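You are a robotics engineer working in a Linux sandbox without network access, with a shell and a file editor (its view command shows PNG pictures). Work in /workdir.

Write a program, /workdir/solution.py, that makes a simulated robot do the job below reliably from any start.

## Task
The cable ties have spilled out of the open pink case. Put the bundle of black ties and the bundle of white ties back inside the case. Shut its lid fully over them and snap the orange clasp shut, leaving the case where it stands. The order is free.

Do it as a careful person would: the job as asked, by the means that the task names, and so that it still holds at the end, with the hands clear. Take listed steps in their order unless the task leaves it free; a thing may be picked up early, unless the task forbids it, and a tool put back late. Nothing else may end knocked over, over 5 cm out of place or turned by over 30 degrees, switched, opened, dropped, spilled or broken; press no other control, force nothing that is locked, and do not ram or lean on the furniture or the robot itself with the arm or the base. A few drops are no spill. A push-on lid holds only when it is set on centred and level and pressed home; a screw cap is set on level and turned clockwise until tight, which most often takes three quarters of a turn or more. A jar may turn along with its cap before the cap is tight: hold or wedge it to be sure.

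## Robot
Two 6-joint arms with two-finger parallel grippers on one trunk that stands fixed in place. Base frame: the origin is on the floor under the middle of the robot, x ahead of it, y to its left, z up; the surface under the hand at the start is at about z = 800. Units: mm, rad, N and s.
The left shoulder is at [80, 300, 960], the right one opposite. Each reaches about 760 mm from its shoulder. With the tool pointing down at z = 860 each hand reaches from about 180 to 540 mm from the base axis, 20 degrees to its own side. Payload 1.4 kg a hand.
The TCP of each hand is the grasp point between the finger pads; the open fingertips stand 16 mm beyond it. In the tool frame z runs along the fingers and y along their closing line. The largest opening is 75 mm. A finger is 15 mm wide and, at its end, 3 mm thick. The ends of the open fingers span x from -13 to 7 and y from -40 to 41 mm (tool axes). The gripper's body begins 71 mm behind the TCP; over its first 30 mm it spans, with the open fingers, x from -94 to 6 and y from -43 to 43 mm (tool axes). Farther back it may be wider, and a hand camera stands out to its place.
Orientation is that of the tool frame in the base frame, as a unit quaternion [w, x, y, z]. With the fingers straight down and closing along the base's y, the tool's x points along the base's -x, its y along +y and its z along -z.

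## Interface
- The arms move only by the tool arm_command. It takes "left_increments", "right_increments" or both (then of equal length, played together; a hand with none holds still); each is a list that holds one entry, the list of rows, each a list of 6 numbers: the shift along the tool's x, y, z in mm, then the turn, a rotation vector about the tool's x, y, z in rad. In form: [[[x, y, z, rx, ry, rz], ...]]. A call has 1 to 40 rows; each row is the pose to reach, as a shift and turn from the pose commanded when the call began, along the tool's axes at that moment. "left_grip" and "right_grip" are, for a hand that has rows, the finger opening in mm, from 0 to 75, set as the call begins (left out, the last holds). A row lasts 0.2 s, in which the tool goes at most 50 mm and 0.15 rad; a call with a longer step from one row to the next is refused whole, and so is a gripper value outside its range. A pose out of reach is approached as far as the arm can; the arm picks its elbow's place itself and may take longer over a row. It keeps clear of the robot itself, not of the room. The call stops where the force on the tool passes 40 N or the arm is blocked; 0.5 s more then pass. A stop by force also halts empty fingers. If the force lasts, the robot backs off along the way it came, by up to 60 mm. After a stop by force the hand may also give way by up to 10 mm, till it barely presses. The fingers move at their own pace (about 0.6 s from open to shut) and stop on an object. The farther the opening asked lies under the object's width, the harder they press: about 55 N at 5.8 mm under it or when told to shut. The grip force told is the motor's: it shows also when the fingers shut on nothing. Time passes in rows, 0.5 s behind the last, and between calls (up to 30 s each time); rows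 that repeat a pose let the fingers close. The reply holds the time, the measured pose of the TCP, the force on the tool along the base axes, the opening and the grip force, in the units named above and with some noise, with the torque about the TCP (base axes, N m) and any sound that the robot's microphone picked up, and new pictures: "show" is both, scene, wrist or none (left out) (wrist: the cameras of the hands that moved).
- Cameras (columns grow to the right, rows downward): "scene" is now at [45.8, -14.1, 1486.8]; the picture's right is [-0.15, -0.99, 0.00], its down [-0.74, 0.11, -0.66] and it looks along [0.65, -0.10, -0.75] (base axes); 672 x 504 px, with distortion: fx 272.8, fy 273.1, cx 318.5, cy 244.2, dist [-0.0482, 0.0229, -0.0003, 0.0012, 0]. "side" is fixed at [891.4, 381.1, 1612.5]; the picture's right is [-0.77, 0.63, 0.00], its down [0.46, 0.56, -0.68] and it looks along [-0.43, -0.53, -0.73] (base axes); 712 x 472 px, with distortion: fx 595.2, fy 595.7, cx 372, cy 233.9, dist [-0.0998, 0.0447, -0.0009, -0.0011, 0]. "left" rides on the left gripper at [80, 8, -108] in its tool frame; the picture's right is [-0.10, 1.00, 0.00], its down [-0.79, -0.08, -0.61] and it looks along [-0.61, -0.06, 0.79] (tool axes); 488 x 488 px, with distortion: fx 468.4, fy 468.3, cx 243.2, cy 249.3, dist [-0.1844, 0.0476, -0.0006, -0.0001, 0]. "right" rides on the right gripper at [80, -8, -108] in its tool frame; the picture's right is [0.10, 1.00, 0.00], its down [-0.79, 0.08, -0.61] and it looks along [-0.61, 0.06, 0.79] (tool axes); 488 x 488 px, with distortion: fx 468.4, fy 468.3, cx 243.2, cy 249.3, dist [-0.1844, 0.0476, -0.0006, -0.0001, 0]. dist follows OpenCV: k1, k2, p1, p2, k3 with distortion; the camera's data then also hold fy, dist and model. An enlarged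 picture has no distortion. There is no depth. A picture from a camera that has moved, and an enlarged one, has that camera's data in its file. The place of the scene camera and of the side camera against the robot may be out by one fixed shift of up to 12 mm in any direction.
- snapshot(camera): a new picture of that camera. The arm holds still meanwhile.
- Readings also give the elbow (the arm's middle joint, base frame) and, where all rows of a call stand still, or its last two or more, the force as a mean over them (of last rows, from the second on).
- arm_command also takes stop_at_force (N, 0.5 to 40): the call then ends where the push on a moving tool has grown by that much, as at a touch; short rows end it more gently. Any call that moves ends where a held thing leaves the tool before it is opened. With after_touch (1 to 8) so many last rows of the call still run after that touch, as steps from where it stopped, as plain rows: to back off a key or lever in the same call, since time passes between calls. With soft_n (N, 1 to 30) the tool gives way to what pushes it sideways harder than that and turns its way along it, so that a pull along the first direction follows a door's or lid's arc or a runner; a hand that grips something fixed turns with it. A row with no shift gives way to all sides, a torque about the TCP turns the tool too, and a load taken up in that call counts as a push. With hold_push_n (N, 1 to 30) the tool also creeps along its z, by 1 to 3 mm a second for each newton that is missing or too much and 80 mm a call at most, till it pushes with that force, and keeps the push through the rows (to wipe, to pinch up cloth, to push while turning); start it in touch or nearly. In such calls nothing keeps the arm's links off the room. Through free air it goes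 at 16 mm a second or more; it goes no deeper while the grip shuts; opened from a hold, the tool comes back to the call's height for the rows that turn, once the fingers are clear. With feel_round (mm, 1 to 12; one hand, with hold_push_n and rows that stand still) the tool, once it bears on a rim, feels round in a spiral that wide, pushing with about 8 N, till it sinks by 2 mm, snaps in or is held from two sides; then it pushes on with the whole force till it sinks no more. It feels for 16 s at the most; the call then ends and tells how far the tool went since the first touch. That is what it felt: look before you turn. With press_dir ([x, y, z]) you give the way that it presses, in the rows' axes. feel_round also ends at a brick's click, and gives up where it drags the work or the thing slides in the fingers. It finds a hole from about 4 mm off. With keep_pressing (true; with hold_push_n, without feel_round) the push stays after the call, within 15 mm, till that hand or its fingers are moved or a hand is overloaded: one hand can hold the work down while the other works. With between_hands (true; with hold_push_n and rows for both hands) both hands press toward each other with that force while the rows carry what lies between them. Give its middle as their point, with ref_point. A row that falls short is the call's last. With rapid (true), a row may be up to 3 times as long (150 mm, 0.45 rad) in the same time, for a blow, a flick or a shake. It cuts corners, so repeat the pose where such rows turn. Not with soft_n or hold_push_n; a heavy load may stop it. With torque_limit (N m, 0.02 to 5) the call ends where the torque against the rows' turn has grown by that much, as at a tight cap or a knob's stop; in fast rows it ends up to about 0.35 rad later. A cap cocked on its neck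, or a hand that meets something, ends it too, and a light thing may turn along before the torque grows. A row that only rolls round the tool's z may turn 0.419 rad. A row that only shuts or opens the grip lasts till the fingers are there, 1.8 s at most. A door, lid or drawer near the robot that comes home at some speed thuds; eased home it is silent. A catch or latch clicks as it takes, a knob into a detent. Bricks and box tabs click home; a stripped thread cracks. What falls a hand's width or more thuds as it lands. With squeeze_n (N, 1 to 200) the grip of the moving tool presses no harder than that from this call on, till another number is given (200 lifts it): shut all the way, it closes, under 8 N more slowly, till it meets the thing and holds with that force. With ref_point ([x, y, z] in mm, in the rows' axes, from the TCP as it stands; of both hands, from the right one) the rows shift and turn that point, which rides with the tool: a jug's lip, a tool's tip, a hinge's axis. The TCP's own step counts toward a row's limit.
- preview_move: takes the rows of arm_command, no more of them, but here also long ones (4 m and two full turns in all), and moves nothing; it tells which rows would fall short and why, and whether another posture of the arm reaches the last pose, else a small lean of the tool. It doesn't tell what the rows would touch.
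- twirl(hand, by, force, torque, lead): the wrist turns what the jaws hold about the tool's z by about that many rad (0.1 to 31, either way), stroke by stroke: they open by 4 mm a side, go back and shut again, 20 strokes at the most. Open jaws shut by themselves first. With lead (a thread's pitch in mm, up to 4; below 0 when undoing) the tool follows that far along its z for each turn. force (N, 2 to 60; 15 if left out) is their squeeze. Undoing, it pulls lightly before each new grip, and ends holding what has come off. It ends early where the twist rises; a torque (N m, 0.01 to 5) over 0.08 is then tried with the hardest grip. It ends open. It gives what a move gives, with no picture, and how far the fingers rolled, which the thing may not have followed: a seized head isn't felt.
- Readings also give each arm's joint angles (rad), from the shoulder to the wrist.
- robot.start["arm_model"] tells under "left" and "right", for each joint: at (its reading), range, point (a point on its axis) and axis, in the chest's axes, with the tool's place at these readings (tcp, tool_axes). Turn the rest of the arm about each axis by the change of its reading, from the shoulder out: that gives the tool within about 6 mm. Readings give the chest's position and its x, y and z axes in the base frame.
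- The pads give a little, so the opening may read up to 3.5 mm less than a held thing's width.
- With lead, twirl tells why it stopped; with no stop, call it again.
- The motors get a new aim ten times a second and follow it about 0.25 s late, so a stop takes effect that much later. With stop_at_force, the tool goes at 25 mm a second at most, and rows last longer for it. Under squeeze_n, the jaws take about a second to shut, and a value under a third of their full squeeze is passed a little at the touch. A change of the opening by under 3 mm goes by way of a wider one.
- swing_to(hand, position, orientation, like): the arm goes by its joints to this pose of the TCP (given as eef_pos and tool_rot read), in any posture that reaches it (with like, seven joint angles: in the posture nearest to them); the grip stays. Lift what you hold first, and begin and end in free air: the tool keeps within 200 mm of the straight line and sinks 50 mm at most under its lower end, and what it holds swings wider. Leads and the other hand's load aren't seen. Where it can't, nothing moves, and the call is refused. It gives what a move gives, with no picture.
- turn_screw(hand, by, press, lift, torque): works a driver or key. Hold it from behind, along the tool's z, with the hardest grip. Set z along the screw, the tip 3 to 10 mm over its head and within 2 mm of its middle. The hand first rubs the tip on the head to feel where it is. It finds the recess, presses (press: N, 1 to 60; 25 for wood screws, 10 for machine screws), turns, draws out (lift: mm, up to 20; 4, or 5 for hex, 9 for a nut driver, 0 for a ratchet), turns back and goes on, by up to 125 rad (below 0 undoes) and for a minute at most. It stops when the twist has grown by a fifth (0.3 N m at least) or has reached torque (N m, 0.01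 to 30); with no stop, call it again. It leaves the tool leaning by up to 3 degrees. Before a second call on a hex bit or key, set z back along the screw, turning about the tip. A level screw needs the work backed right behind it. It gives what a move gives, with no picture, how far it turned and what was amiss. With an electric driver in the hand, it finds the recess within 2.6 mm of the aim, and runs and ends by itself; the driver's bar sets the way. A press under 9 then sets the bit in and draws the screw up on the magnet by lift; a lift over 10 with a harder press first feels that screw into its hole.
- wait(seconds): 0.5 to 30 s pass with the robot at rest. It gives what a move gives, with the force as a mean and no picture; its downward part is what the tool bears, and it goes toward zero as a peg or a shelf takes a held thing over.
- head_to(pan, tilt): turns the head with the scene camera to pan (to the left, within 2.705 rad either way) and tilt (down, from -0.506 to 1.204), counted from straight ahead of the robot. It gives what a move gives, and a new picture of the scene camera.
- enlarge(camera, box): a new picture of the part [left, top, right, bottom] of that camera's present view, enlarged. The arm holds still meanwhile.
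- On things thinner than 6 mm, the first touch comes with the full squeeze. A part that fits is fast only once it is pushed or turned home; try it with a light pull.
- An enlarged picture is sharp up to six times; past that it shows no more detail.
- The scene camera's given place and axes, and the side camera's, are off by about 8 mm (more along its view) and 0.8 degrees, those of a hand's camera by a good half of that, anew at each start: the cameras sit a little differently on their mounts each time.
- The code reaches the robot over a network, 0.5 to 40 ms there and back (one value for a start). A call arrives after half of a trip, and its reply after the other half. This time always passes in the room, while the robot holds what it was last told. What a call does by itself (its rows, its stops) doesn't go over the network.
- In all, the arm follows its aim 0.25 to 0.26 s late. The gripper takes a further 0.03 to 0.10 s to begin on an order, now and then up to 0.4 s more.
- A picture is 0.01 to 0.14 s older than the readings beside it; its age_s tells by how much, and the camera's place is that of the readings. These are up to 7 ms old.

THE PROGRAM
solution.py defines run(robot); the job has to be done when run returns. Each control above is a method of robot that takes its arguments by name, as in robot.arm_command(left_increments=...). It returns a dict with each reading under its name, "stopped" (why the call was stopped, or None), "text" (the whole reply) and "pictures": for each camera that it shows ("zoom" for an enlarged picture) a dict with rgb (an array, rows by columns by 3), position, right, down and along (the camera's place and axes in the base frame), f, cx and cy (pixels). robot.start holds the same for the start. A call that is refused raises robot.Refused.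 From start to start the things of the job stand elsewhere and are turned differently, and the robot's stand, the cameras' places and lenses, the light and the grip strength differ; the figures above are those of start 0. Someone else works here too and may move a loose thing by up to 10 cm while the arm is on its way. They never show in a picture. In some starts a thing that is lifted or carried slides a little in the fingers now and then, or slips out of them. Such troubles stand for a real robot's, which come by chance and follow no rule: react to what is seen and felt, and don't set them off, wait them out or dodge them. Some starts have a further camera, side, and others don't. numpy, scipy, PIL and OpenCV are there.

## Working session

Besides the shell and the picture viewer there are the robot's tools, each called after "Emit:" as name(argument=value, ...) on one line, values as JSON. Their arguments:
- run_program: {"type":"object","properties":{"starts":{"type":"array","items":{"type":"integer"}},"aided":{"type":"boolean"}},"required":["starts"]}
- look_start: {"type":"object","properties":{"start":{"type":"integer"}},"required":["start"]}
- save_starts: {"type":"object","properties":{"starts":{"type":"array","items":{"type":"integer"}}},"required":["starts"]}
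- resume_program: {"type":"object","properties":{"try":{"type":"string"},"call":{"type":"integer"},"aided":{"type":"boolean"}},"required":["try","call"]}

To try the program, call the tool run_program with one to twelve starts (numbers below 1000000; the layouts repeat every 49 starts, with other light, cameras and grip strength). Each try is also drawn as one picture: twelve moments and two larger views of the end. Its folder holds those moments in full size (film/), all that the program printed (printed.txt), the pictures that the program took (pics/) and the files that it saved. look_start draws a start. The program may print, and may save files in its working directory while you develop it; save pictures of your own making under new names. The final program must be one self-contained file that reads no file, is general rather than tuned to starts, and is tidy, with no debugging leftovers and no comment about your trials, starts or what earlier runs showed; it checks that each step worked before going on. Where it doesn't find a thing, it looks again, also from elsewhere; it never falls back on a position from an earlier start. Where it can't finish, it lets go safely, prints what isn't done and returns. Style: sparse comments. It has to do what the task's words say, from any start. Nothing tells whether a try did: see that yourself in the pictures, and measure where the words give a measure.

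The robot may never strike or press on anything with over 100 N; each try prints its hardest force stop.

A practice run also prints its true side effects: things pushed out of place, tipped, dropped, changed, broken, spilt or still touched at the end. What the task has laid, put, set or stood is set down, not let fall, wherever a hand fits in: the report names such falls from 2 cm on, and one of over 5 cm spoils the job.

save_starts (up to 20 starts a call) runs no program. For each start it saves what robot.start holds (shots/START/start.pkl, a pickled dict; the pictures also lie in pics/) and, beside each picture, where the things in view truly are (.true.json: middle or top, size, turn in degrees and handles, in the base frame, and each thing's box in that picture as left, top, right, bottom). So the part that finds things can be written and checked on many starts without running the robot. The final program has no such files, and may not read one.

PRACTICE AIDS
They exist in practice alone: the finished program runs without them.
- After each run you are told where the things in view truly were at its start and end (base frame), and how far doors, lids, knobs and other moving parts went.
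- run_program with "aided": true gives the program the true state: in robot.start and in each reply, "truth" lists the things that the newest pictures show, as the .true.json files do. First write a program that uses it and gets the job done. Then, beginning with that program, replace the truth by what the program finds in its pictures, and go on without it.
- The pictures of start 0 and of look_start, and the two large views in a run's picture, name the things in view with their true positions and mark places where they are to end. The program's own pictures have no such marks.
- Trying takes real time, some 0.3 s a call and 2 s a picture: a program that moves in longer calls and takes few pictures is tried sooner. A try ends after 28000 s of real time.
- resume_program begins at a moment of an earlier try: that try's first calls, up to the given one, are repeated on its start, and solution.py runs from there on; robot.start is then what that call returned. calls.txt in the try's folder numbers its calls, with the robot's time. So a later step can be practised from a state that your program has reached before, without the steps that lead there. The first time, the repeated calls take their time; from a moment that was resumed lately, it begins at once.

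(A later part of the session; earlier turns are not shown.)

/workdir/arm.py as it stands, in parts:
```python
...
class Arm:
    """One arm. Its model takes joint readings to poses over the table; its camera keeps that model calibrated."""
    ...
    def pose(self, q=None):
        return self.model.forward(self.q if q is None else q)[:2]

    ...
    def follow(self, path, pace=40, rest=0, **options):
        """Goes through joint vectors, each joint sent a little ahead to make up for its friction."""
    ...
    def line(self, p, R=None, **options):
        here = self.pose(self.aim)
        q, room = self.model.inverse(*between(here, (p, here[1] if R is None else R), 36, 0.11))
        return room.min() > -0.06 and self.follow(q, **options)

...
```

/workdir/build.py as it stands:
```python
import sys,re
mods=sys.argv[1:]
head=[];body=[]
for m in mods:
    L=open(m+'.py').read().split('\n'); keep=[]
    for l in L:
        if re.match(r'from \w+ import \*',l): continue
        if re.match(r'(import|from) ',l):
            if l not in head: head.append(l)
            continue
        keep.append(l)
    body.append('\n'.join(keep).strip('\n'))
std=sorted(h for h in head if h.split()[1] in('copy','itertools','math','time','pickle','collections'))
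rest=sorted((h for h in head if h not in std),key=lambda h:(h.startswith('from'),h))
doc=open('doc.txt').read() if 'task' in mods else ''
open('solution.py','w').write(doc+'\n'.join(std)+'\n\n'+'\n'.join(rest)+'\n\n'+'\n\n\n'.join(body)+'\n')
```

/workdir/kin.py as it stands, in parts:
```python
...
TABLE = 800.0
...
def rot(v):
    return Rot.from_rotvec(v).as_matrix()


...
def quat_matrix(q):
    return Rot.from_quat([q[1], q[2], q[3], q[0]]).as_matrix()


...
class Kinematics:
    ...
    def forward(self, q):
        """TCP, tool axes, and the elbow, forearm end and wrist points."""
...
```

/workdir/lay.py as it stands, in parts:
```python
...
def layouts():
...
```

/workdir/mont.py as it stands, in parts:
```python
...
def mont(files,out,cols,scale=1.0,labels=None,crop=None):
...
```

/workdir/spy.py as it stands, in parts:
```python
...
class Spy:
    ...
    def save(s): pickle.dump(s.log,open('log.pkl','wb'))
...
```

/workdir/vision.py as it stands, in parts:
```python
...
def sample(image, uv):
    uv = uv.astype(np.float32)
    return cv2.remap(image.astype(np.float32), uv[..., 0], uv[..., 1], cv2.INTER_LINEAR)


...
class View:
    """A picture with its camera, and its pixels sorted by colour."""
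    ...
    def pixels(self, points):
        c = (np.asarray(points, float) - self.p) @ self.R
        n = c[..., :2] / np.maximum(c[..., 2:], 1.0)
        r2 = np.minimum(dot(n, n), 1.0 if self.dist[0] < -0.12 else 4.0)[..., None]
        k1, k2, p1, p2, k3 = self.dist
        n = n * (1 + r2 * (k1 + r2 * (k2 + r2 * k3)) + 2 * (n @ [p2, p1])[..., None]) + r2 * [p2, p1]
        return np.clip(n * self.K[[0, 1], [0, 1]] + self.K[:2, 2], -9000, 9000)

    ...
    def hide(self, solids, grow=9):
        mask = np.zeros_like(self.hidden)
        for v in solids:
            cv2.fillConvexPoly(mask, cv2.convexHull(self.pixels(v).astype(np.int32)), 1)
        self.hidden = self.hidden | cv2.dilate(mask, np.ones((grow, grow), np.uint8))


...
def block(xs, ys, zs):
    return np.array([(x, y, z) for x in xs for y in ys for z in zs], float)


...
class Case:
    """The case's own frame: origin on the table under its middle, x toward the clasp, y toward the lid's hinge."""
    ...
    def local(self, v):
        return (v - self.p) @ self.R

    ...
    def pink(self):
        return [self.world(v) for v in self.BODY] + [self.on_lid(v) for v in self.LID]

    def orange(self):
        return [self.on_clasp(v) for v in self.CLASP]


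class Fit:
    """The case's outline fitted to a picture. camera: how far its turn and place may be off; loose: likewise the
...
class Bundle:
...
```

```bash
cd /workdir && cat exp3.py exp4.py lay.py pics.py mont.py t12.py dev.py
```

```text
def shut(S,a,case):
    az=np.arctan2(*(case.p-a.model.base)[[1,0]])
    P=lambda ang,off=0,r=95:case.on_lid([0,58-r,44.6+off],np.radians(ang))
    for t in (.4,.5,.6,.7,.8,.9):
        R=orient(az,t,0)
        if min(a.model.inverse(p-R@[2,0,16],R)[1] for p in (P(110,35)+[0,0,70],P(60),P(30),P(0),P(0,50)))>0: break
    tip_to(S,a,P(110,35)+[0,0,70],R,'above',joint=True,grip=0,see=False)
    tip_to(S,a,P(110,35),R,'behind',see=False,pace=15)
    for ang in(110,100,90,75,60,45,30,15):
        tip_to(S,a,P(ang,4),R,'lid %d'%ang,pace=8,see=ang<40)
    for ang in(8,4,0,-3):
        tip_to(S,a,P(ang,0),R,'lid %d'%ang,pace=8)
    tip_to(S,a,P(0,50),R,'off')
    return Case(case.p,case.yaw,0.0)
def run(robot):
    S=Spy(robot); case=scene_case(S); a=Arm(S,'right')
    case=calibrate(a,case)
    case=shut(S,a,case)
    az=np.arctan2(*(case.p-a.model.base)[[1,0]])
    R=orient(az,.8,1.57)
    C=lambda ang,r=29,off=0:case.on_clasp([108.1+off,0,16+r],np.radians(ang))
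    tip_to(S,a,case.world([175,0,90]),R,'clasp above',joint=True,see=False)
    tip_to(S,a,case.world([160,0,60]),R,'clasp pre',see=False)
    case=look(a,case,10,(0,0,.1,.05))
    tip_to(S,a,case.world([155,0,3]),R,'low',settle=True)
    tip_to(S,a,case.world([132,0,3]),R,'under',pace=6)
    tip_to(S,a,case.world([127,0,8]),R,'under',pace=6)
    for ang in(60,45,30,20,10,5,0,-5,-10,-15,-20,-30):
        tip_to(S,a,C(ang,24,1),R,'clasp %d'%ang,pace=4)
    tip_to(S,a,case.world([160,0,60]),R,'off')
    a.send([a.aim],show='both')
    S.save()
LIP=np.array([(98.8,0,47.3),(108.1,0,47.3)])
def drag(S,a,case,R,f,n,depth,label,y=0,to=-10,start=None):
    a0=case.clasp; ang=np.linspace(a0,np.radians(to),12)
    V=lambda t:case.on_clasp(LIP+[0,y,0],t)
    k=np.argmin(V(a0)@n); p=V(a0)[k]; path=[]
    for t0,t1 in zip(ang,ang[1:]):
        k=np.argmin(V(t0)@n); p=p+V(t1)[k]-V(t0)[k]; path.append(p+n*depth)
    p0=V(a0)[np.argmin(V(a0)@n)]
    tip_to(S,a,p0-n*4+[0,0,20],R,see=False,at=f,grip=0)
    tip_to(S,a,p0-n*4,R,see=False,at=f,pace=12,settle=True)
    tip_to(S,a,p0+n*depth,R,label+' touch',at=f,pace=3)
    for part in(path[:3],path[3:7],path[7:]):
        a.follow(a.model.inverse(np.array(part)-R@f,R)[0],pace=3,show='both')
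        print('   ',(a.pose()[0]+R@f-part[-1]).round(1),S.state())
    tip_to(S,a,path[-1]-R[:,2]*20+[0,0,30],R,see=False,at=f)
def aligned(a,case,t,p,daz=0):
    az=np.arctan2(*(p-a.model.base)[[1,0]])+daz
    z=np.array([np.sin(t)*np.cos(az),np.sin(t)*np.sin(az),-np.cos(t)])
    c=unit(np.cross(case.R[:,1],z))
    Rs=[np.stack([np.cross(y,z),y,z],1) for y in(c,-c)]
    return max(Rs,key=lambda R:-abs(a.model.inverse(p,R)[0][5]))
def lip(S,a,now,R,end,squeeze=25,f=np.array([2.3,0,16]),deep=103.5):
    case=now()
    G=lambda t:case.on_clasp([deep,0,45.35],t)
    p0=G(case.clasp)
    tip_to(S,a,p0-R[:,2]*12+[0,0,3],R,see=False,at=f,pace=10,settle=True)
    tip_to(S,a,p0,R,see=False,at=f,pace=4,settle=True)
    a.send([a.aim+a.lead],show='both'); print('in',(a.pose()[0]+R@f-p0).round(1),S.state())
    a.grip(0,squeeze_n=squeeze); a.send([a.aim+a.lead]*3,show='both'); print('lip gap',a.gap,a.reply[a.side+'_grip_force'],(a.pose()[0]+R@f-p0).round(1),S.state())
    c=case.R.T@R[:,1]; a0=np.arctan2(abs(c[0]),abs(c[2])); print('aligned at',np.degrees(a0))
    for t in((a0+case.clasp)/2,a0,(a0+end)/2,end):
        Q=rot(case.R[:,1]*min(0,t-a0))@R; p=G(t)
        ok=a.line(p-Q@f,Q,pace=4,show='both')
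        print('   ',ok,np.degrees(t).round(),(a.pose()[0]+Q@f-p).round(1),a.gap,S.state())
    a.grip(8)
    tip_to(S,a,p-Q[:,2]*12+[0,0,2],Q,'out',at=f,pace=5)
    tip_to(S,a,p-Q[:,2]*40+[0,0,20],Q,'released',at=f)
def push(S,a,now,t,depth=3):
    case=now(); Q=aligned(a,case,t,case.world([115,0,45]))
    under=Q[:,1]*np.sign(-Q[2,1]); n=unit(under+Q[:,2]*.18); f=np.array([-2,4.2*np.sign(-Q[2,1]),8])
    drag(S,a,case,Q,f,n,depth,'top %.2f'%t)
def reopen(S,a,case,R):
    if case.clasp>1.15: return
    tip_to(S,a,case.world([104,0,80]),R,see=False)
    path=[case.on_clasp([100,0,44.3],t) for t in np.linspace(case.clasp,1.3,10)]
    tip_to(S,a,path[0]+[0,0,8],R,see=False,pace=10)
    a.follow(a.model.inverse(np.array(path)-R@[2,0,16],R)[0],pace=3)
    tip_to(S,a,path[-1]+[0,0,60],R,'reopened')
def pinch(S,a,case,R,stops,squeeze=6,f=np.array([2.,0,10]),turn=0,gap=45):
    G=lambda t:case.on_clasp([104.5,0,44.5],t)
    p0=G(case.clasp)
    tip_to(S,a,p0-R[:,2]*25+[0,0,15],R,see=False,at=f,grip=gap)
    tip_to(S,a,p0,R,see=False,at=f,pace=10,settle=True)
    a.grip(0,squeeze_n=squeeze); a.send([a.aim+a.lead]*5,show='both'); print('pinch',squeeze,'gap',a.gap,a.reply[a.side+'_grip_force'],(a.pose()[0]+R@f-p0).round(1),S.state())
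    t0=case.clasp
    for t1 in np.radians(stops):
        ts=np.linspace(t0,t1,5)[1:]; t0=t1
        path=np.array([G(t) for t in ts]); Q=rot(np.outer((ts-case.clasp)*turn,case.R[:,1]))@R
        a.follow(a.model.inverse(path-Q@f,Q)[0],pace=5,show='both')
        print('   ',np.degrees(t1).round(),(a.pose()[0]+a.pose()[1]@f-path[-1]).round(1),a.gap,S.state())
    a.grip(gap)
    tip_to(S,a,path[-1]+[0,0,50],Q[-1],'released',at=f)
def run(robot):
    S=Spy(robot); case=scene_case(S); a=Arm(S,'right')
    case=calibrate(a,case,(0,1.57))
    case=shut(S,a,case)
    L=orient(case.yaw,.6,1.57)
    def relook(case):
        tip_to(S,a,case.world([130,0,75]),L,joint=True,see=False)
        return Follow(S,look(a,case,3,(0,0,.05,.05)))
    now=relook(case)
    R=orient(case.yaw,.55,0)
    pinch(S,a,now(),R,(50,30),1.2,np.array([3.,0,13]))
    now=relook(now())
    if now().clasp>1: pinch(S,a,now(),orient(case.yaw,.25,0),(60,45,35),15,turn=.85); now=relook(now())
    push(S,a,now,.7)
    now=relook(now())
    if now().clasp>.1: push(S,a,now,.5)
    S.save()
import os,json,glob,pickle
import numpy as np
def layouts():
    out={}
    for s in sorted(map(int,os.listdir('shots'))):
        T={}
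        for f in glob.glob(f'shots/{s}/pics/*.true.json'):
            for t in json.load(open(f))['things']: T[t['name']]=t
        out[s]=T
    return out
import sys,pickle,numpy as np
from mont import mont
def show(run,calls,cam,cols=4,scale=.65,crop=None,out='v/a.png'):
    L=pickle.load(open(f'runs/{run}/log.pkl','rb'))
    calls=[c for c in calls if cam in L[c][2].get('pictures',{})]
    mont([L[c][2]['pictures'][cam]['rgb'][...,::-1].copy() for c in calls],out,cols,scale,calls,crop)
if __name__=='__main__':
    show(sys.argv[1],eval(sys.argv[2]),sys.argv[3],*[eval(x) for x in sys.argv[4:]])
import sys,cv2,numpy as np
def mont(files,out,cols,scale=1.0,labels=None,crop=None):
    ims=[]
    for i,f in enumerate(files):
        im=cv2.imread(f) if isinstance(f,str) else f
        if crop: im=im[crop[1]:crop[3],crop[0]:crop[2]]
        im=cv2.resize(im,None,fx=scale,fy=scale,interpolation=cv2.INTER_AREA if scale<1 else cv2.INTER_CUBIC)
        if labels: cv2.putText(im,str(labels[i]),(4,18),cv2.FONT_HERSHEY_SIMPLEX,0.6,(0,255,255),2)
        ims.append(im)
    h=max(i.shape[0] for i in ims); w=max(i.shape[1] for i in ims)
    rows=-(-len(ims)//cols)
    M=np.zeros((rows*h,cols*w,3),np.uint8)
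    for k,im in enumerate(ims):
        r,c=divmod(k,cols); M[r*h:r*h+im.shape[0],c*w:c*w+im.shape[1]]=im
    cv2.imwrite(out,M)
from lay import *
from vision import *
rows=[]
for s,T in layouts().items():
    if s in(49,50,51): continue
    c=Case(T['pink case']['centre'],np.radians(T['pink case']['yaw']))
    tip=c.world([129,0,20]); o=[]
    for y in(-300,300):
        d=tip[:2]-[60,y]; o+= [np.linalg.norm(d),np.degrees(wrap(c.yaw-np.arctan2(d[1],d[0])))]
    rows.append((s,*o,*tip[:2]))
for r in sorted(rows,key=lambda r:-min(r[1],r[3])): print('%2d  R %4.0f phi %4.0f   L %4.0f phi %4.0f  tip %4.0f %4.0f'%r)
import pickle
def orient(az,tilt,roll,side=0):
    return rot([0,0,az])@rot([0,-tilt,0])@rot([side,0,0])@DOWN_TOOL@rot([0,0,roll])
class Dev:
    def __init__(s,robot):
        s.r=robot; s.last=robot.start; s.log=[('start',None,robot.start)]
        s.cmd={h:s.pose(h) for h in('left','right')}
        s.K={h:Kinematics(robot.start,h) for h in('left','right')} if 'arm_model' in robot.start else None
        s.T={}; s.note(robot.start)
    def note(s,o):
        for t in o.get('truth',[]): s.T[t['name']]=t
    def call(s,name,**kw):
        o=getattr(s.r,name)(**kw); s.log.append((name,kw,o,dict(s.cmd)))
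        if 'left_eef_pos' in o: s.last=o
        s.note(o)
        return o
    def pose(s,h): return np.array(s.last[h+'_eef_pos']),quat_matrix(s.last[h+'_tool_rot'])
    def state(s):
        T=s.T
        return 'case %s %s %s lid %s clasp %s'%(T['pink case']['centre'],T['pink case']['yaw'],T['pink case']['tilt'],T['pink case lid']['now'],T.get('orange case clasp',{}).get('now'))
    def rows(s,h,poses,hold=0,grip=None,**kw):
        p0,R0=s.cmd[h]
        rows=[[float(v) for v in np.r_[R0.T@(p-p0),rotvec(R0.T@R)]] for p,R in poses]
        rows+=[rows[-1]]*hold
        kw[h+'_increments']=[rows]
        if grip is not None: kw[h+'_grip']=grip
        p,R=s.cmd[h]=poses[-1]
        o=s.call('arm_command',**kw)
        pm,Rm=s.pose(h)
        extra={k:v for k,v in o.items() if k not in s.r.start and k not in('truth','pictures') and 'mean force' not in k and 'allow a turn' not in k}
        print(len(s.log)-1,h[0],'t',o['time_s'],'cmd',p.round(1),'err',(pm-p).round(1),'rot',np.degrees(rotvec(Rm@R.T)).round(1),'F',o.get(h+'_mean force',o[h+'_contact_force']),'gap',o[h+'_finger_gap'],o['stopped'] or '',extra or '',s.state() if s.T else '')
        return o
    def move(s,h,p,R=None,step=30,**kw):
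        p0,R0=s.cmd[h]; p=np.array(p,float); R=R0 if R is None else R
        d=p-p0; w=rotvec(R0.T@R)
        n=int(max(1,np.ceil(np.linalg.norm(d)/step),np.ceil(np.linalg.norm(w)/0.13)))
        return s.rows(h,[(p0+d*(i+1)/n,R0@rot(w*(i+1)/n)) for i in range(n)],**kw)
    def jmove(s,h,p,R,**kw):
        K=s.K[h]; q0,_=K.inverse(*s.cmd[h]); q1,room=K.inverse(np.array(p,float),R)
        if room<0: print('unreachable',p,room,q1); return None
        for n in range(1,38):
            P,Q,_=K.forward(np.linspace(q0,q1,n+1))
            if np.linalg.norm(np.diff(P,axis=0),axis=1).max()<40 and max(np.linalg.norm(rotvec(a.T@b)) for a,b in zip(Q,Q[1:]))<0.14: break
        return s.rows(h,list(zip(P[1:],Q[1:])),**kw)
    def zoom(s,cam,X,r):
        p=s.r.start['pictures'][cam]
        d=np.array(X)-p['position']; z=d@p['along']
        u,v=p['cx']+p['f']*(d@p['right'])/z, p['cy']+p['f']*(d@p['down'])/z
        h=r*p['f']/z; H,W=p['rgb'].shape[:2]
        b=[int(np.clip(u-h,0,W-9)),int(np.clip(v-h,0,H-9)),int(np.clip(u+h,9,W)),int(np.clip(v+h,9,H))]
        return s.call('enlarge',camera=cam,box=b)
    def save(s): pickle.dump(s.log,open('log.pkl','wb'))
```

View /workdir/start0/pics/000_scene.png

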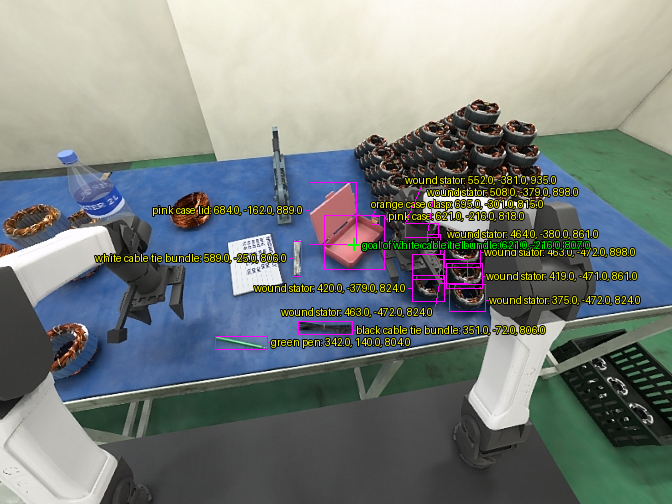

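View /workdir/start0/pics/000_side.png

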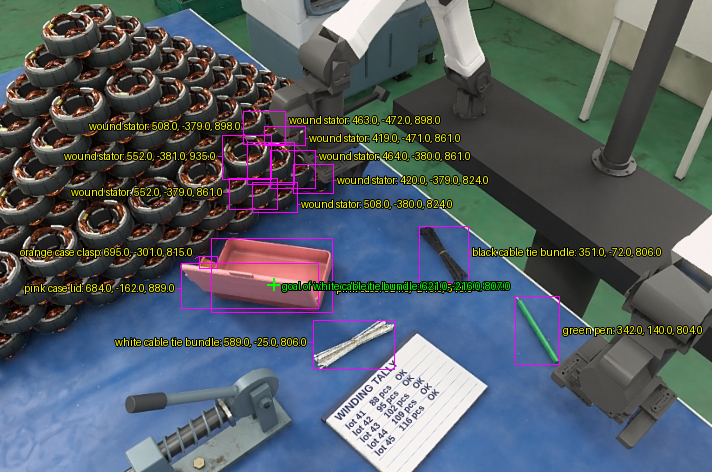

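```bash
cd /workdir && ls runs && python3 - <<'E'
import pickle,glob
for r in sorted(glob.glob('runs/*/log.pkl')):
    L=pickle.load(open(r,'rb'))
    print(r,len(L),[(i,l[1].get('camera')) for i,l in enumerate(L) if l[0]=='enlarge'][:20], 'side' in L[0][2]['pictures'])
E
cat runs/014*/printed.txt | head -40; python3 -c "
from lay import *
T=layouts()[0]
for k,v in T.items(): print(k,v)
" | cut -c1-260
```

```text
004_start20
004_start4
005_start4
006_start24
006_start4
006_start46
007_start4
008_start4
009_start47
010_start47
011_start47
012_start44
013_start47
014_start47
runs/005_start4/log.pkl 34 [(4, 'scene'), (5, 'side'), (7, 'scene'), (8, 'side'), (10, 'scene'), (11, 'side'), (13, 'scene'), (14, 'side'), (16, 'scene'), (17, 'side'), (19, 'scene'), (20, 'side')] True
runs/006_start24/log.pkl 25 [(1, 'scene'), (2, 'side')] True
runs/006_start4/log.pkl 24 [(1, 'scene'), (2, 'side')] True
runs/006_start46/log.pkl 24 [(1, 'scene'), (2, 'side')] True
runs/007_start4/log.pkl 34 [] True
runs/008_start4/log.pkl 44 [] True
runs/009_start47/log.pkl 54 [] True
runs/010_start47/log.pkl 88 [] True
runs/011_start47/log.pkl 51 [] True
runs/012_start44/log.pkl 44 [] True
runs/013_start47/log.pkl 69 [] True
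runs/014_start47/log.pkl 47 [] True
look 808 0.88 [0.2 0.  0. ] [109.8  70.3]
look 904 1.0 [0.5 0.7 0. ] [109.6  70.2]
   # 9 None {'heard': 'thud'}
off err [ 0.2 -2.3  0.4] F [-3.8, -0.3, -1.9] gap 0.2 #11 case d[0. 0. 0.] dyaw 0.0 tilt 0 lid -0.0 clasp 70.0
look 308 0.99 [ 1.6 -1.1  0. ] [-0.5 71.6]
pinch 1.2 gap 26.1 0.7 [-1.3 -0.   0.7] #20 case d[0. 0. 0.] dyaw 0.0 tilt 0 lid -0.0 clasp 70.0
    50.0 [-2.3 -0.8 -2.3] 26.1 #21 case d[-1. -1.  0.] dyaw 0.0 tilt 0 lid -0.0 clasp 58.1
    30.0 [-2.7 -1.6 -5.8] 26.1 #22 case d[-5. -2.  0.] dyaw 0.0 tilt 0 lid -0.0 clasp 48.4
released err [-1.9 -0.3 -3. ] F [-3.4, -2.0, -2.4] gap 44.7 #24 case d[-5. -2.  0.] dyaw 0.0 tilt 0 lid -0.0 clasp 48.3
look 180 0.97 [ 0.1 -0.4  0. ] [ 1.1 50.5]
top 0.70 touch err [ 2.2  1.5 45.9] F [-0.7, 0.0, -2.0] gap 44.7 #28 case d[-5. -2.  0.] dyaw 0.0 tilt 0 lid -0.0 clasp 48.3
    [13.8 10.3 19.9] #34 case d[ 13. -14.   0.] dyaw -7.0 tilt 0 lid -0.0 clasp 48.4
    [ 9.6  5.3 13.6] #35 case d[  1. -20.   0.] dyaw -7.0 tilt 0 lid -0.0 clasp 48.4
    [ 6.9  3.4 11. ] #36 case d[-12. -25.   0.] dyaw -6.0 tilt 0 lid -0.0 clasp 48.5
look 200 0.98 [-0.4  0.6  0. ] [ 1.5 50.2]
top 0.50 touch err [ 0.9 -0.8 -2.8] F [7.4, 4.0, -1.2] gap 0.0 #42 case d[-16. -26.   0.] dyaw -6.0 tilt 0 lid -0.0 clasp 52.2
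    [ 0.2 -0.2 -1.9] #43 case d[-17. -26.   0.] dyaw -7.0 tilt 0 lid -0.0 clasp 52.4
    [ 0.8  0.3 -1.7] #44 case d[-18. -26.   0.] dyaw -7.0 tilt 0 lid -0.0 clasp 52.4
    [ 0.1 -0.2  0.3] #45 case d[-18. -26.   0.] dyaw -7.0 tilt 0 lid -0.0 clasp 52.5
black cable tie bundle {'name': 'black cable tie bundle', 'centre': [351.0, -72.0, 806.0], 'size': [139.0, 26.0, 12.0], 'yaw': -103.0, 'tilt': 0, 'foot_top_z': [800.0, 812.0]}
pink case {'name': 'pink case', 'centre': [621.0, -216.0, 818.0], 'size': [190.0, 110.0, 36.0], 'yaw': -49.0, 'tilt': 0, 'foot_top_z': [800.0, 836.0]}
white cable tie bundle {'name': 'white cable tie bundle', 'centre': [589.0, -25.0, 806.0], 'size': [139.0, 26.0, 12.0], 'yaw': -6.0, 'tilt': 0, 'foot_top_z': [800.0, 812.0]}
pink case lid {'name': 'pink case lid', 'centre': [684.0, -162.0, 889.0], 'handles': [[700.0, -147.0, 949.0]], 'moves': 'turns', 'axis': [-0.66, 0.75, 0.0], 'pivot': [665.0, -178.0, 836.0], 'now': 110.0, 'shut_open': [0.0, 110.0]}
orange case clasp {'name': 'orange case clasp', 'centre': [695.0, -301.0, 815.0], 'handles': [[706.0, -313.0, 816.0]], 'moves': 'turns', 'axis': [0.75, 0.66, 0.0], 'pivot': [686.0, -290.0, 816.0], 'now': 70.0, 'shut_open': [0.0, 70.0]}
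wound stator {'name': 'wound stator', 'centre': [463.0, -472.0, 824.0], 'size': [85.0, 85.0, 49.0], 'yaw': 179.0, 'tilt': 0, 'foot_top_z': [800.0, 849.0]}
green pen {'name': 'green pen', 'centre': [342.0, 140.0, 804.0], 'size': [136.0, 9.0, 8.0], 'yaw': -110.0, 'tilt': 0, 'foot_top_z': [800.0, 808.0], 'box': [-14, 65, 26, 95]}
```

```bash
cd /workdir && cat > world.py <<'E'
import cv2
import numpy as np
from scipy import ndimage
from vision import *

# Balls (x, y, z, radius) in tool axes; a finger's y counts outward from its pad.
FINGER_BALLS = np.array([(x, r, z, r) for z, r, xs in ((14.5, 1.5, (-2, 6)), (7, 2.5, (-8, -1, 5)), (-3, 3.5, (-16, -6, 4)),
                                                     (-15, 4.5, (-25, -11, 3)), (-30, 6, (-38, -18, 2)),
                                                     (-50, 8, (-62, -42, -21, 0))) for x in xs])
BODY_BALLS = np.array([(x, y, -86, 17) for x in (-80, -56, -32, -8) for y in (-29, -10, 10, 29)]
                      + [(-44, 0, z, 34) for z in (-115, -140, -166)] + [(20, 0, -122, 14), (50, 0, -124, 14)])


def hand_balls(side, gap):
    fingers = [(FINGER_BALLS + [0, gap / 2, 0, 0]) * [1, s, 1, 1] for s in (-1, 1)]
    return np.concatenate([*fingers, BODY_BALLS, [(85, 8 if side == 'left' else -8, -113, 17)]])
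E
cat > t14.py <<'E'
import pickle
from world import *
from mont import mont
L=pickle.load(open('runs/005_start4/log.pkl','rb'))
ims=[]
for i in (5,8,11,14,17,20):
    o=L[i][2]; v=View(o['pictures']['zoom']); r=[l[2] for l in L[:i+1] if 'right_eef_pos' in l[2]][-1]
    p=np.array(r['right_eef_pos']); R=quat_matrix(r['right_tool_rot']); B=hand_balls('right',r['right_finger_gap'])
    im=o['pictures']['zoom']['rgb'][...,::-1].copy()
    im=np.clip(im.astype(float)*1.5,0,255).astype(np.uint8)
    P=p+B[:,:3]@R.T
    for uv,b,q in zip(v.pixels(P),B,P):
        cv2.circle(im,tuple(uv.astype(int)),int(b[3]*v.K[0,0]/((q-v.p)@v.R[:,2])),(0,255,255),1)
    ims.append(im); print(im.shape)
mont(ims,'v/a.png',3,.8)
E
python3 t14.py
```

```text
(475, 712, 3)
(475, 712, 3)
(475, 712, 3)
(475, 712, 3)
(475, 712, 3)
(475, 712, 3)
```

View /workdir/v/a.png

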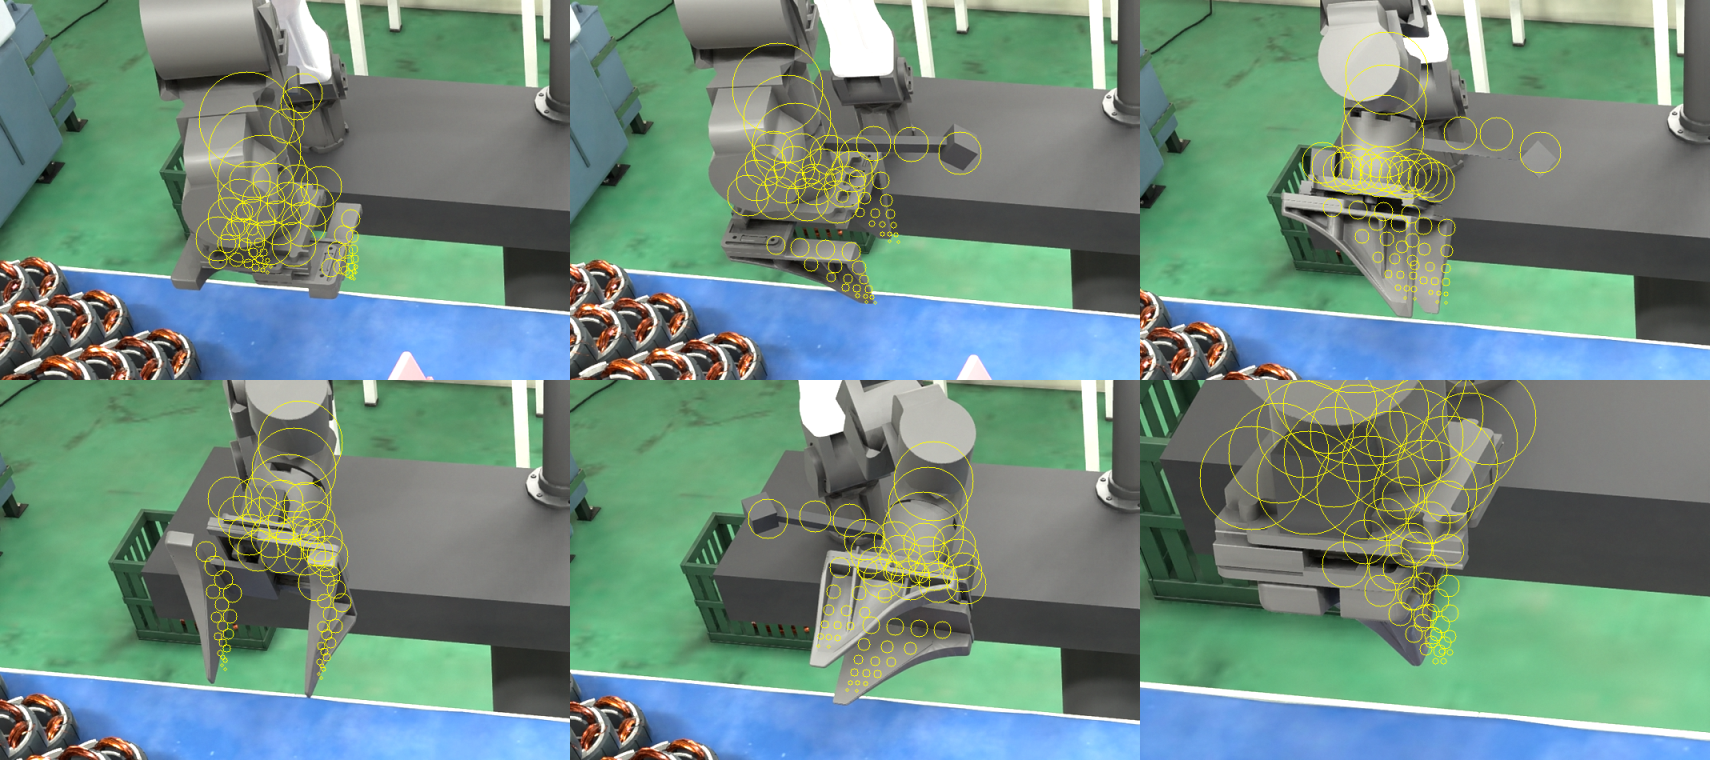

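```bash
cd /workdir && cat > world.py <<'E'
import cv2
import numpy as np
from scipy import ndimage
from vision import *

# Balls (x, y, z, radius) in tool axes; a finger's y counts outward from its pad.
FINGER_BALLS = np.array([(x, r, z, r) for z, r, xs in (
    (14.5, 1.5, (-2, 6)), (7, 2.5, (-8, -1, 5)), (-3, 3.5, (-16, -6, 4)), (-15, 4.5, (-25, -11, 3)),
    (-30, 6, (-38, -18, 2)), (-48, 8, (-58, -30, 0)), (-63, 9, (-85, -58, -30, -2))) for x in xs])
BODY_BALLS = np.array([(x, y, -86, 17) for x in (-80, -44, -8) for y in (-28, 0, 28)]
                      + [(-44, 0, z, 34) for z in (-115, -140, -166)] + [(20, 0, -112, 9), (50, 0, -112, 9)])
FINGERS = 2 * len(FINGER_BALLS)


def hand_balls(side, gap):
    fingers = [(FINGER_BALLS + [0, gap / 2, 0, 0]) * [1, s, 1, 1] for s in (-1, 1)]
    return np.concatenate([*fingers, BODY_BALLS, [(85, 8 if side == 'left' else -8, -113, 16)]])


def arm_balls(arm, q, gap):
    """Middles and radii of balls that cover the hand and the arm's links."""
    p, R, joints = arm.model.forward(q)
    hand = hand_balls(arm.side, gap)
    links = np.array([(0, 0.5, 0.5), (0, 1, 0), (0.25, 0.75, 0), (0.5, 0.5, 0), (0.75, 0.25, 0), (1, 0, 0)]) @ joints
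    middles = np.concatenate([p[..., None, :] + hand[:, :3] @ R.swapaxes(-1, -2), links], -2)
    return middles, np.r_[hand[:, 3], [40] * 6]


def box_distance(v, low, high):
    d = np.maximum(np.subtract(low, v), v - high)
    return np.sqrt((np.maximum(d, 0) ** 2).sum(-1)) + np.minimum(d.max(-1), 0)


def disc(radius):
    return cv2.getStructuringElement(cv2.MORPH_ELLIPSE, (2 * radius + 1,) * 2)


class Room:
    """Distances to whatever else stands on the table, bounded by its outline in a picture from above."""
    CELL, CORNER, SHAPE = 6.0, np.array([0.0, -750.0, TABLE]), (170, 250, 70)

    def __init__(self, view):
        cells = self.CORNER + self.CELL * np.moveaxis(np.indices(self.SHAPE), 0, -1)
        uv = view.pixels(cells.reshape(self.SHAPE[0], -1, 3))
        free = view.blue | (view.hidden > 0)
        covered = sample(~free, uv).reshape(self.SHAPE) > 0.5
        floor = view.pixels(cells[:, :, 0])
        blue = cv2.morphologyEx((sample(view.blue, floor) > 0.5).astype(np.uint8), cv2.MORPH_OPEN, disc(2))
        table = cv2.fillConvexPoly(np.zeros_like(blue), cv2.convexHull(cv2.findNonZero(blue)), 1)
        table = np.maximum.accumulate(table, axis=0) > 0
        taken = (covered[:, :, 0] & table).astype(np.uint8)
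        pale = (sample(~view.blue & ~view.warm & (view.light > 1.2), floor) > 0.5).astype(np.uint8)
        flat = cv2.dilate(cv2.morphologyEx(cv2.morphologyEx(pale, cv2.MORPH_CLOSE, disc(2)), cv2.MORPH_OPEN, disc(5)), disc(4))
        solid = cv2.morphologyEx(taken & ~flat, cv2.MORPH_OPEN, disc(2))
        depth = self.CELL * cv2.distanceTransform(solid, cv2.DIST_L2, 5)
        hull = self.CELL * np.logical_and.accumulate(covered, axis=2).sum(2)
        cap = np.minimum(4 * cv2.dilate(depth, disc(8)), 170 + np.maximum(depth - 70, 0))
        self.height = np.maximum(solid * np.minimum(hull, cap), 12 * cv2.morphologyEx(taken, cv2.MORPH_OPEN, np.ones((2, 2), np.uint8)))
        empty = cells[..., 2] - TABLE >= self.height[..., None]
        self.field = self.CELL * (ndimage.distance_transform_edt(empty) - 0.5 * ndimage.distance_transform_edt(~empty) - 0.5 * empty)

    def distance(self, v):
        return ndimage.map_coordinates(self.field, np.moveaxis((v - self.CORNER) / self.CELL, -1, 0), order=1, mode='nearest')


def case_distances(case, v, lid=None, clasp=None):
    """Distances from the case's body, its lid and its clasp; the angles may be arrays."""
    v = case.local(v)
    body = np.maximum(box_distance(v, (-95, -55, 0), (95, 55, 36)), -box_distance(v, (-92, -52, 3), (92, 52, 999)))

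    def undo(centre, i, angle):
        d, c, s = v - centre, np.cos(angle), np.sin(angle)
        turned = d.copy()
        turned[..., i], turned[..., 2] = c * d[..., i] - s * d[..., 2], s * d[..., i] + c * d[..., 2]
        return turned + centre

    on_lid = undo(Case.HINGE, 1, case.lid if lid is None else lid)
    on_clasp = undo(Case.PIVOT, 0, case.clasp if clasp is None else clasp)
    return (body, np.min([box_distance(on_lid, b.min(0), b.max(0)) for b in Case.LID], 0),
            np.min([box_distance(on_clasp, b.min(0), b.max(0)) for b in Case.CLASP[2:]], 0))


def search(spans, cost, first=2500, rounds=5):
    """The cheapest point found in a box, by random trials that gather round the best ones."""
    rng = np.random.default_rng(0)
    low, high = np.array(spans, float).T
    x = rng.uniform(low, high, (first, len(low)))
    c = cost(x)
    for k in range(rounds):
        best = np.argsort(c)[:max(4, 32 >> k)]
        step = rng.normal(size=(400, len(low))) * (rng.random((400, len(low))) < 0.5) * (high - low) * 0.15 * 0.65 ** k
        trial = np.clip(x[rng.choice(best, 400)] + step, low, high)
        x, c = np.r_[x[best], trial], np.r_[c[best], cost(trial)]
    return x[c.argmin()], c.min()
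E
cat > t15.py <<'E'
import pickle,sys,time
from lay import *
from world import *
from arm import Arm
from mont import mont
class Fake:
    def __init__(s,start): s.start=start
def setup(s,T):
    st=pickle.load(open(f'shots/{s}/start.pkl','rb')); rb=Fake(st)
    arms=[Arm(rb,h) for h in('right','left')]
    v=View(st['pictures']['scene'])
    case=Case(T['pink case']['centre'],np.radians(T['pink case']['yaw']))
    B={c:Bundle(T[c+' cable tie bundle']['centre'],np.radians(T[c+' cable tie bundle']['yaw'])) for c in('black','white') if c+' cable tie bundle' in T}
    f=Fit(v,case,(0.012,9),(0,0,0,0),(15,5,2)); v=f.view
    v.hide(case.pink()+case.orange(),7)
    v.hide([b.p+block((-75,75),(-16,16),(-6,6))@rot([0,0,b.yaw]).T for b in B.values()],5)
    cube=block((-1,1),(-1,1),(-1,1))
    for a in arms:
        m,r=arm_balls(a,a.q,75); v.hide([c+cube*(k*.8+5) for c,k in zip(m,r)],7)
    return arms,v,case,B
if __name__=='__main__':
    LT=layouts(); ims=[]
    for s in eval(sys.argv[1]):
        arms,v,case,B=setup(s,LT[s]); t=time.time(); room=Room(v); print(s,time.time()-t)
        g=Room.CORNER+6*np.moveaxis(np.indices((170,250,1)),0,-1)[:,:,0]
        top=sample(v.rgb,v.pixels(g)).astype(np.uint8)[::-1,::-1,::-1]
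        h=cv2.applyColorMap(np.clip(room.height,0,255).astype(np.uint8),cv2.COLORMAP_JET)[::-1,::-1]
        ims.append(np.concatenate([top,h],0).copy())
    mont(ims,'v/a.png',4,1.6,eval(sys.argv[1]))
E
python3 t15.py "[0,1,4,13,20,33,44,47]"
```

```text
0 5.238809823989868
1 4.944964170455933
4 4.010340690612793
13 5.519582986831665
20 5.681682586669922
33 5.89734673500061
44 5.766037225723267
47 6.537883043289185
```

View /workdir/v/a.png

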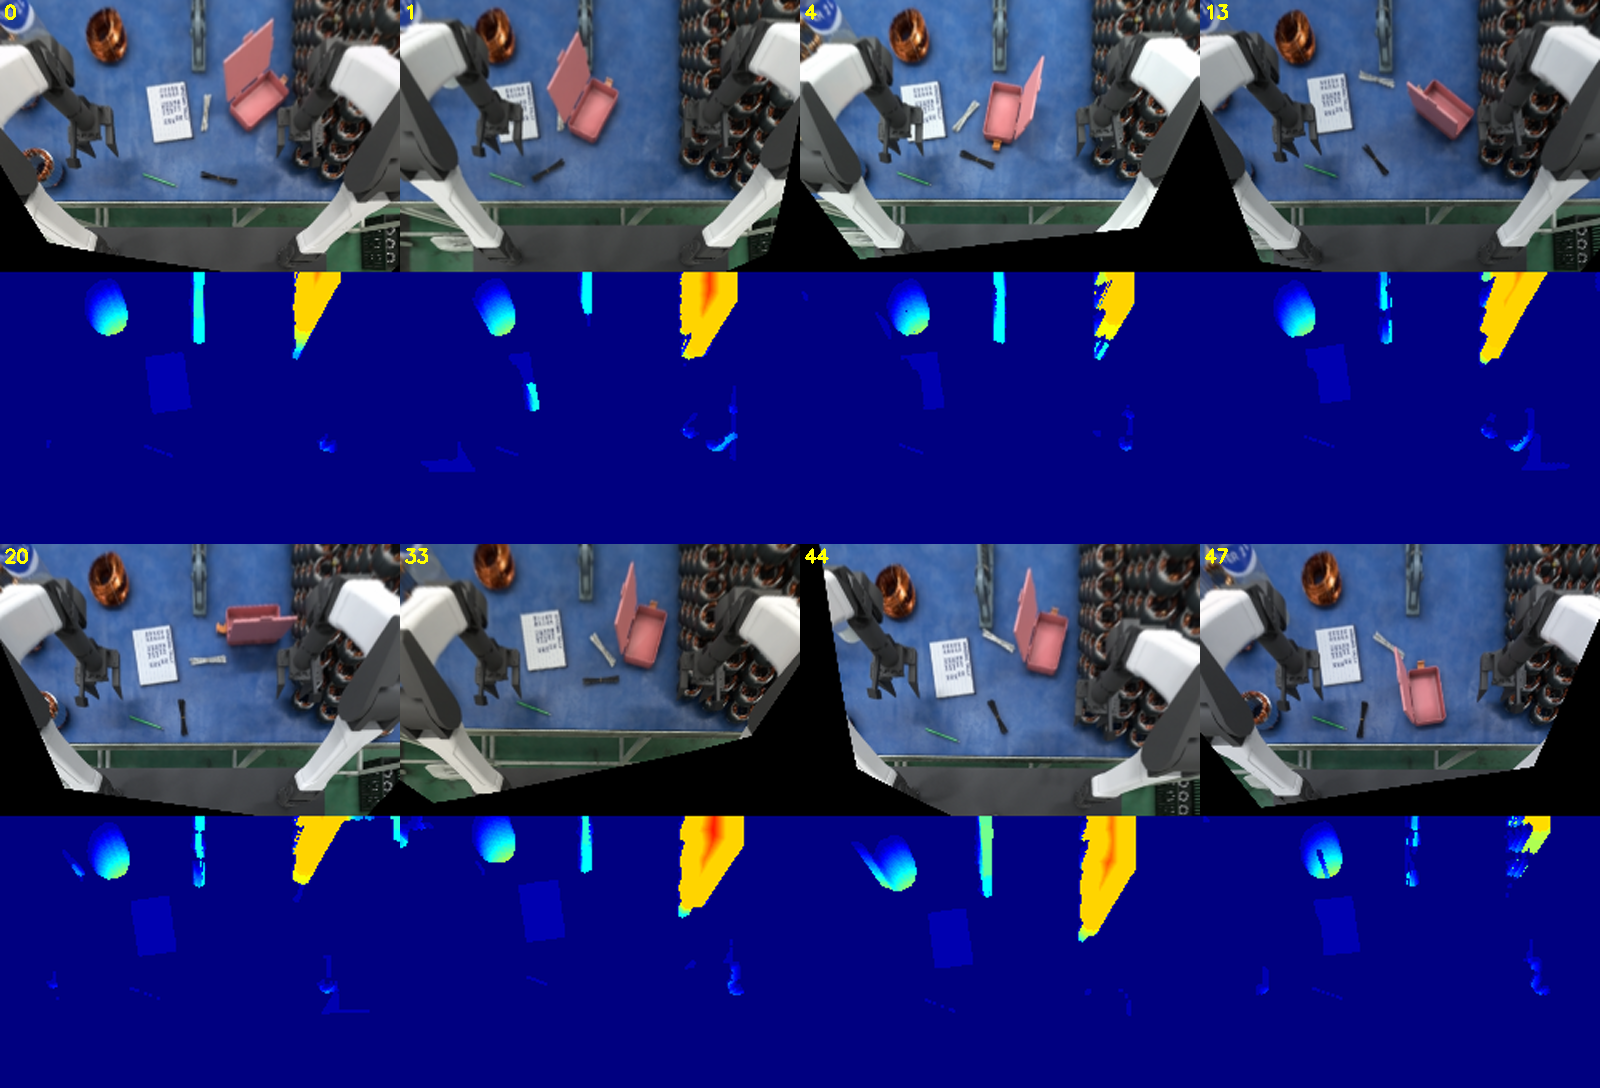

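```bash
cd /workdir && cat > t16.py <<'E'
from t15 import *
LT=layouts(); arms,v,case,B=setup(0,LT[0]); np.set_printoptions(suppress=True,precision=2,linewidth=160)
for a in arms:
    print(a.side,a.model.sign,a.model.low,a.model.high,a.q,a.model.upper,a.model.fore,a.model.link,a.model.shoulder,a.model.bend)
a=arms[0]
for q in ([.6,-.1,1.6,1.2,1.57,0],[.6,0,1.6,1.3,1.57,0],[.6,-.2,1.8,1.1,1.57,0],[.6,-.3,1.7,1.3,1.57,0]):
    print(q,*a.model.forward(np.array(q))[::2])
import collections
print(collections.Counter(tuple(np.round(pickle.load(open(f'shots/{s}/start.pkl','rb'))['head pan, tilt'],1)) for s in LT))
print(np.array([pickle.load(open(f'shots/{s}/start.pkl','rb'))['right_eef_pos'] for s in LT]).T.round().min(1),np.array([pickle.load(open(f'shots/{s}/start.pkl','rb'))['right_eef_pos'] for s in LT]).T.round().max(1))
print(np.array([pickle.load(open(f'shots/{s}/start.pkl','rb'))['pictures']['scene']['position'] for s in LT]).std(0))
E
python3 t16.py
```

```text
right 1.0 [-2.58 -1.54  0.03 -1.54  0.03 -2.06] [3.02 2.06 3.05 1.54 3.11 2.06] [ 0.    0.47  1.63  1.05  1.56 -0.01] 264.0361338907992 252.29629406711464 73.98799618421113 20.0 0.23989147212559558
left -1.0 [-2.58 -1.54  0.03 -1.54  0.03 -2.06] [3.02 2.06 3.05 1.54 3.11 2.06] [-0.01  0.47  1.62  1.08  1.57 -0.  ] 263.99153395516294 252.16958579495662 73.98423990451148 20.000249998437518 0.24025291490585543
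[0.6, -0.1, 1.6, 1.2, 1.57, 0] [ 304.9  -132.31 1063.89] [[  54.75 -303.59 1222.82]
 [ 253.01 -167.95 1299.95]
 [ 279.11 -150.1  1233.06]]
[0.6, 0, 1.6, 1.3, 1.57, 0] [ 292.28 -140.94 1033.04] [[  76.51 -288.71 1224.14]
 [ 280.13 -149.4  1276.9 ]
 [ 294.74 -139.4  1205.06]]
[0.6, -0.2, 1.8, 1.1, 1.57, 0] [ 288.73 -143.37 1035.58] [[  33.21 -318.33 1218.87]
 [ 236.84 -179.02 1271.64]
 [ 262.94 -161.16 1204.75]]
[0.6, -0.3, 1.7, 1.3, 1.57, 0] [ 254.91 -166.51 1077.01] [[  12.11 -332.77 1212.34]
 [ 203.02 -202.15 1313.07]
 [ 229.12 -184.3  1246.18]]
Counter({(np.float64(-0.1), np.float64(0.9)): 5, (np.float64(0.0), np.float64(1.0)): 5, (np.float64(-0.2), np.float64(0.9)): 3, (np.float64(-0.1), np.float64(1.0)): 3, (np.float64(-0.2), np.float64(1.0)): 3, (np.float64(0.3), np.float64(1.1)): 2, (np.float64(0.1), np.float64(0.9)): 2, (np.float64(-0.3), np.float64(1.0)): 2, (np.float64(0.2), np.float64(1.1)): 2, (np.float64(0.3), np.float64(0.9)): 2, (np.float64(0.1), np.float64(0.8)): 2, (np.float64(-0.0), np.float64(0.8)): 2, (np.float64(-0.5), np.float64(1.0)): 2, (np.float64(-0.3), np.float64(1.1)): 2, (np.float64(-0.4), np.float64(1.0)): 2, (np.float64(-0.3), np.float64(0.8)): 1, (np.float64(-0.1), np.float64(1.1)): 1, (np.float64(0.3), np.float64(1.0)): 1, (np.float64(-0.5), np.float64(1.1)): 1, (np.float64(0.0), np.float64(1.1)): 1, (np.float64(-0.3), np.float64(0.9)): 1, (np.float64(0.1), np.float64(1.1)): 1, (np.float64(0.2), np.float64(0.7)): 1, (np.float64(-0.1), np.float64(0.8)): 1, (np.float64(-0.4), np.float64(0.9)): 1, (np.float64(0.1), np.float64(1.0)): 1, (np.float64(0.5), np.float64(0.9)): 1, (np.float64(-0.4), np.float64(0.8)): 1})
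[ 303. -303.  876.] [ 485. -197.  886.]
[ 8.7  19.63  9.11]
```

```bash
cd /workdir && cat > exp5.py <<'E'
def run(robot):
    S=Spy(robot); arms=[Arm(S,h) for h in('right','left')]
    for a in arms:
        a.line(a.pose()[0]+[0,0,170])
        a.follow([np.array([-.6,-.3,1.7,1.3,1.57,0])])
    v=View(S.head_to(pan=-0.05,tilt=0.95)['pictures']['scene'])
    uv=v.pixels(block((230,860),(-340,300),(800,)))
    S.enlarge(camera='scene',box=[int(x) for x in np.r_[np.maximum(uv.min(0),0),np.minimum(uv.max(0),v.size-1)]])
    S.save()
E
python3 build.py kin vision arm spy exp5
```

```text
(no output)
```

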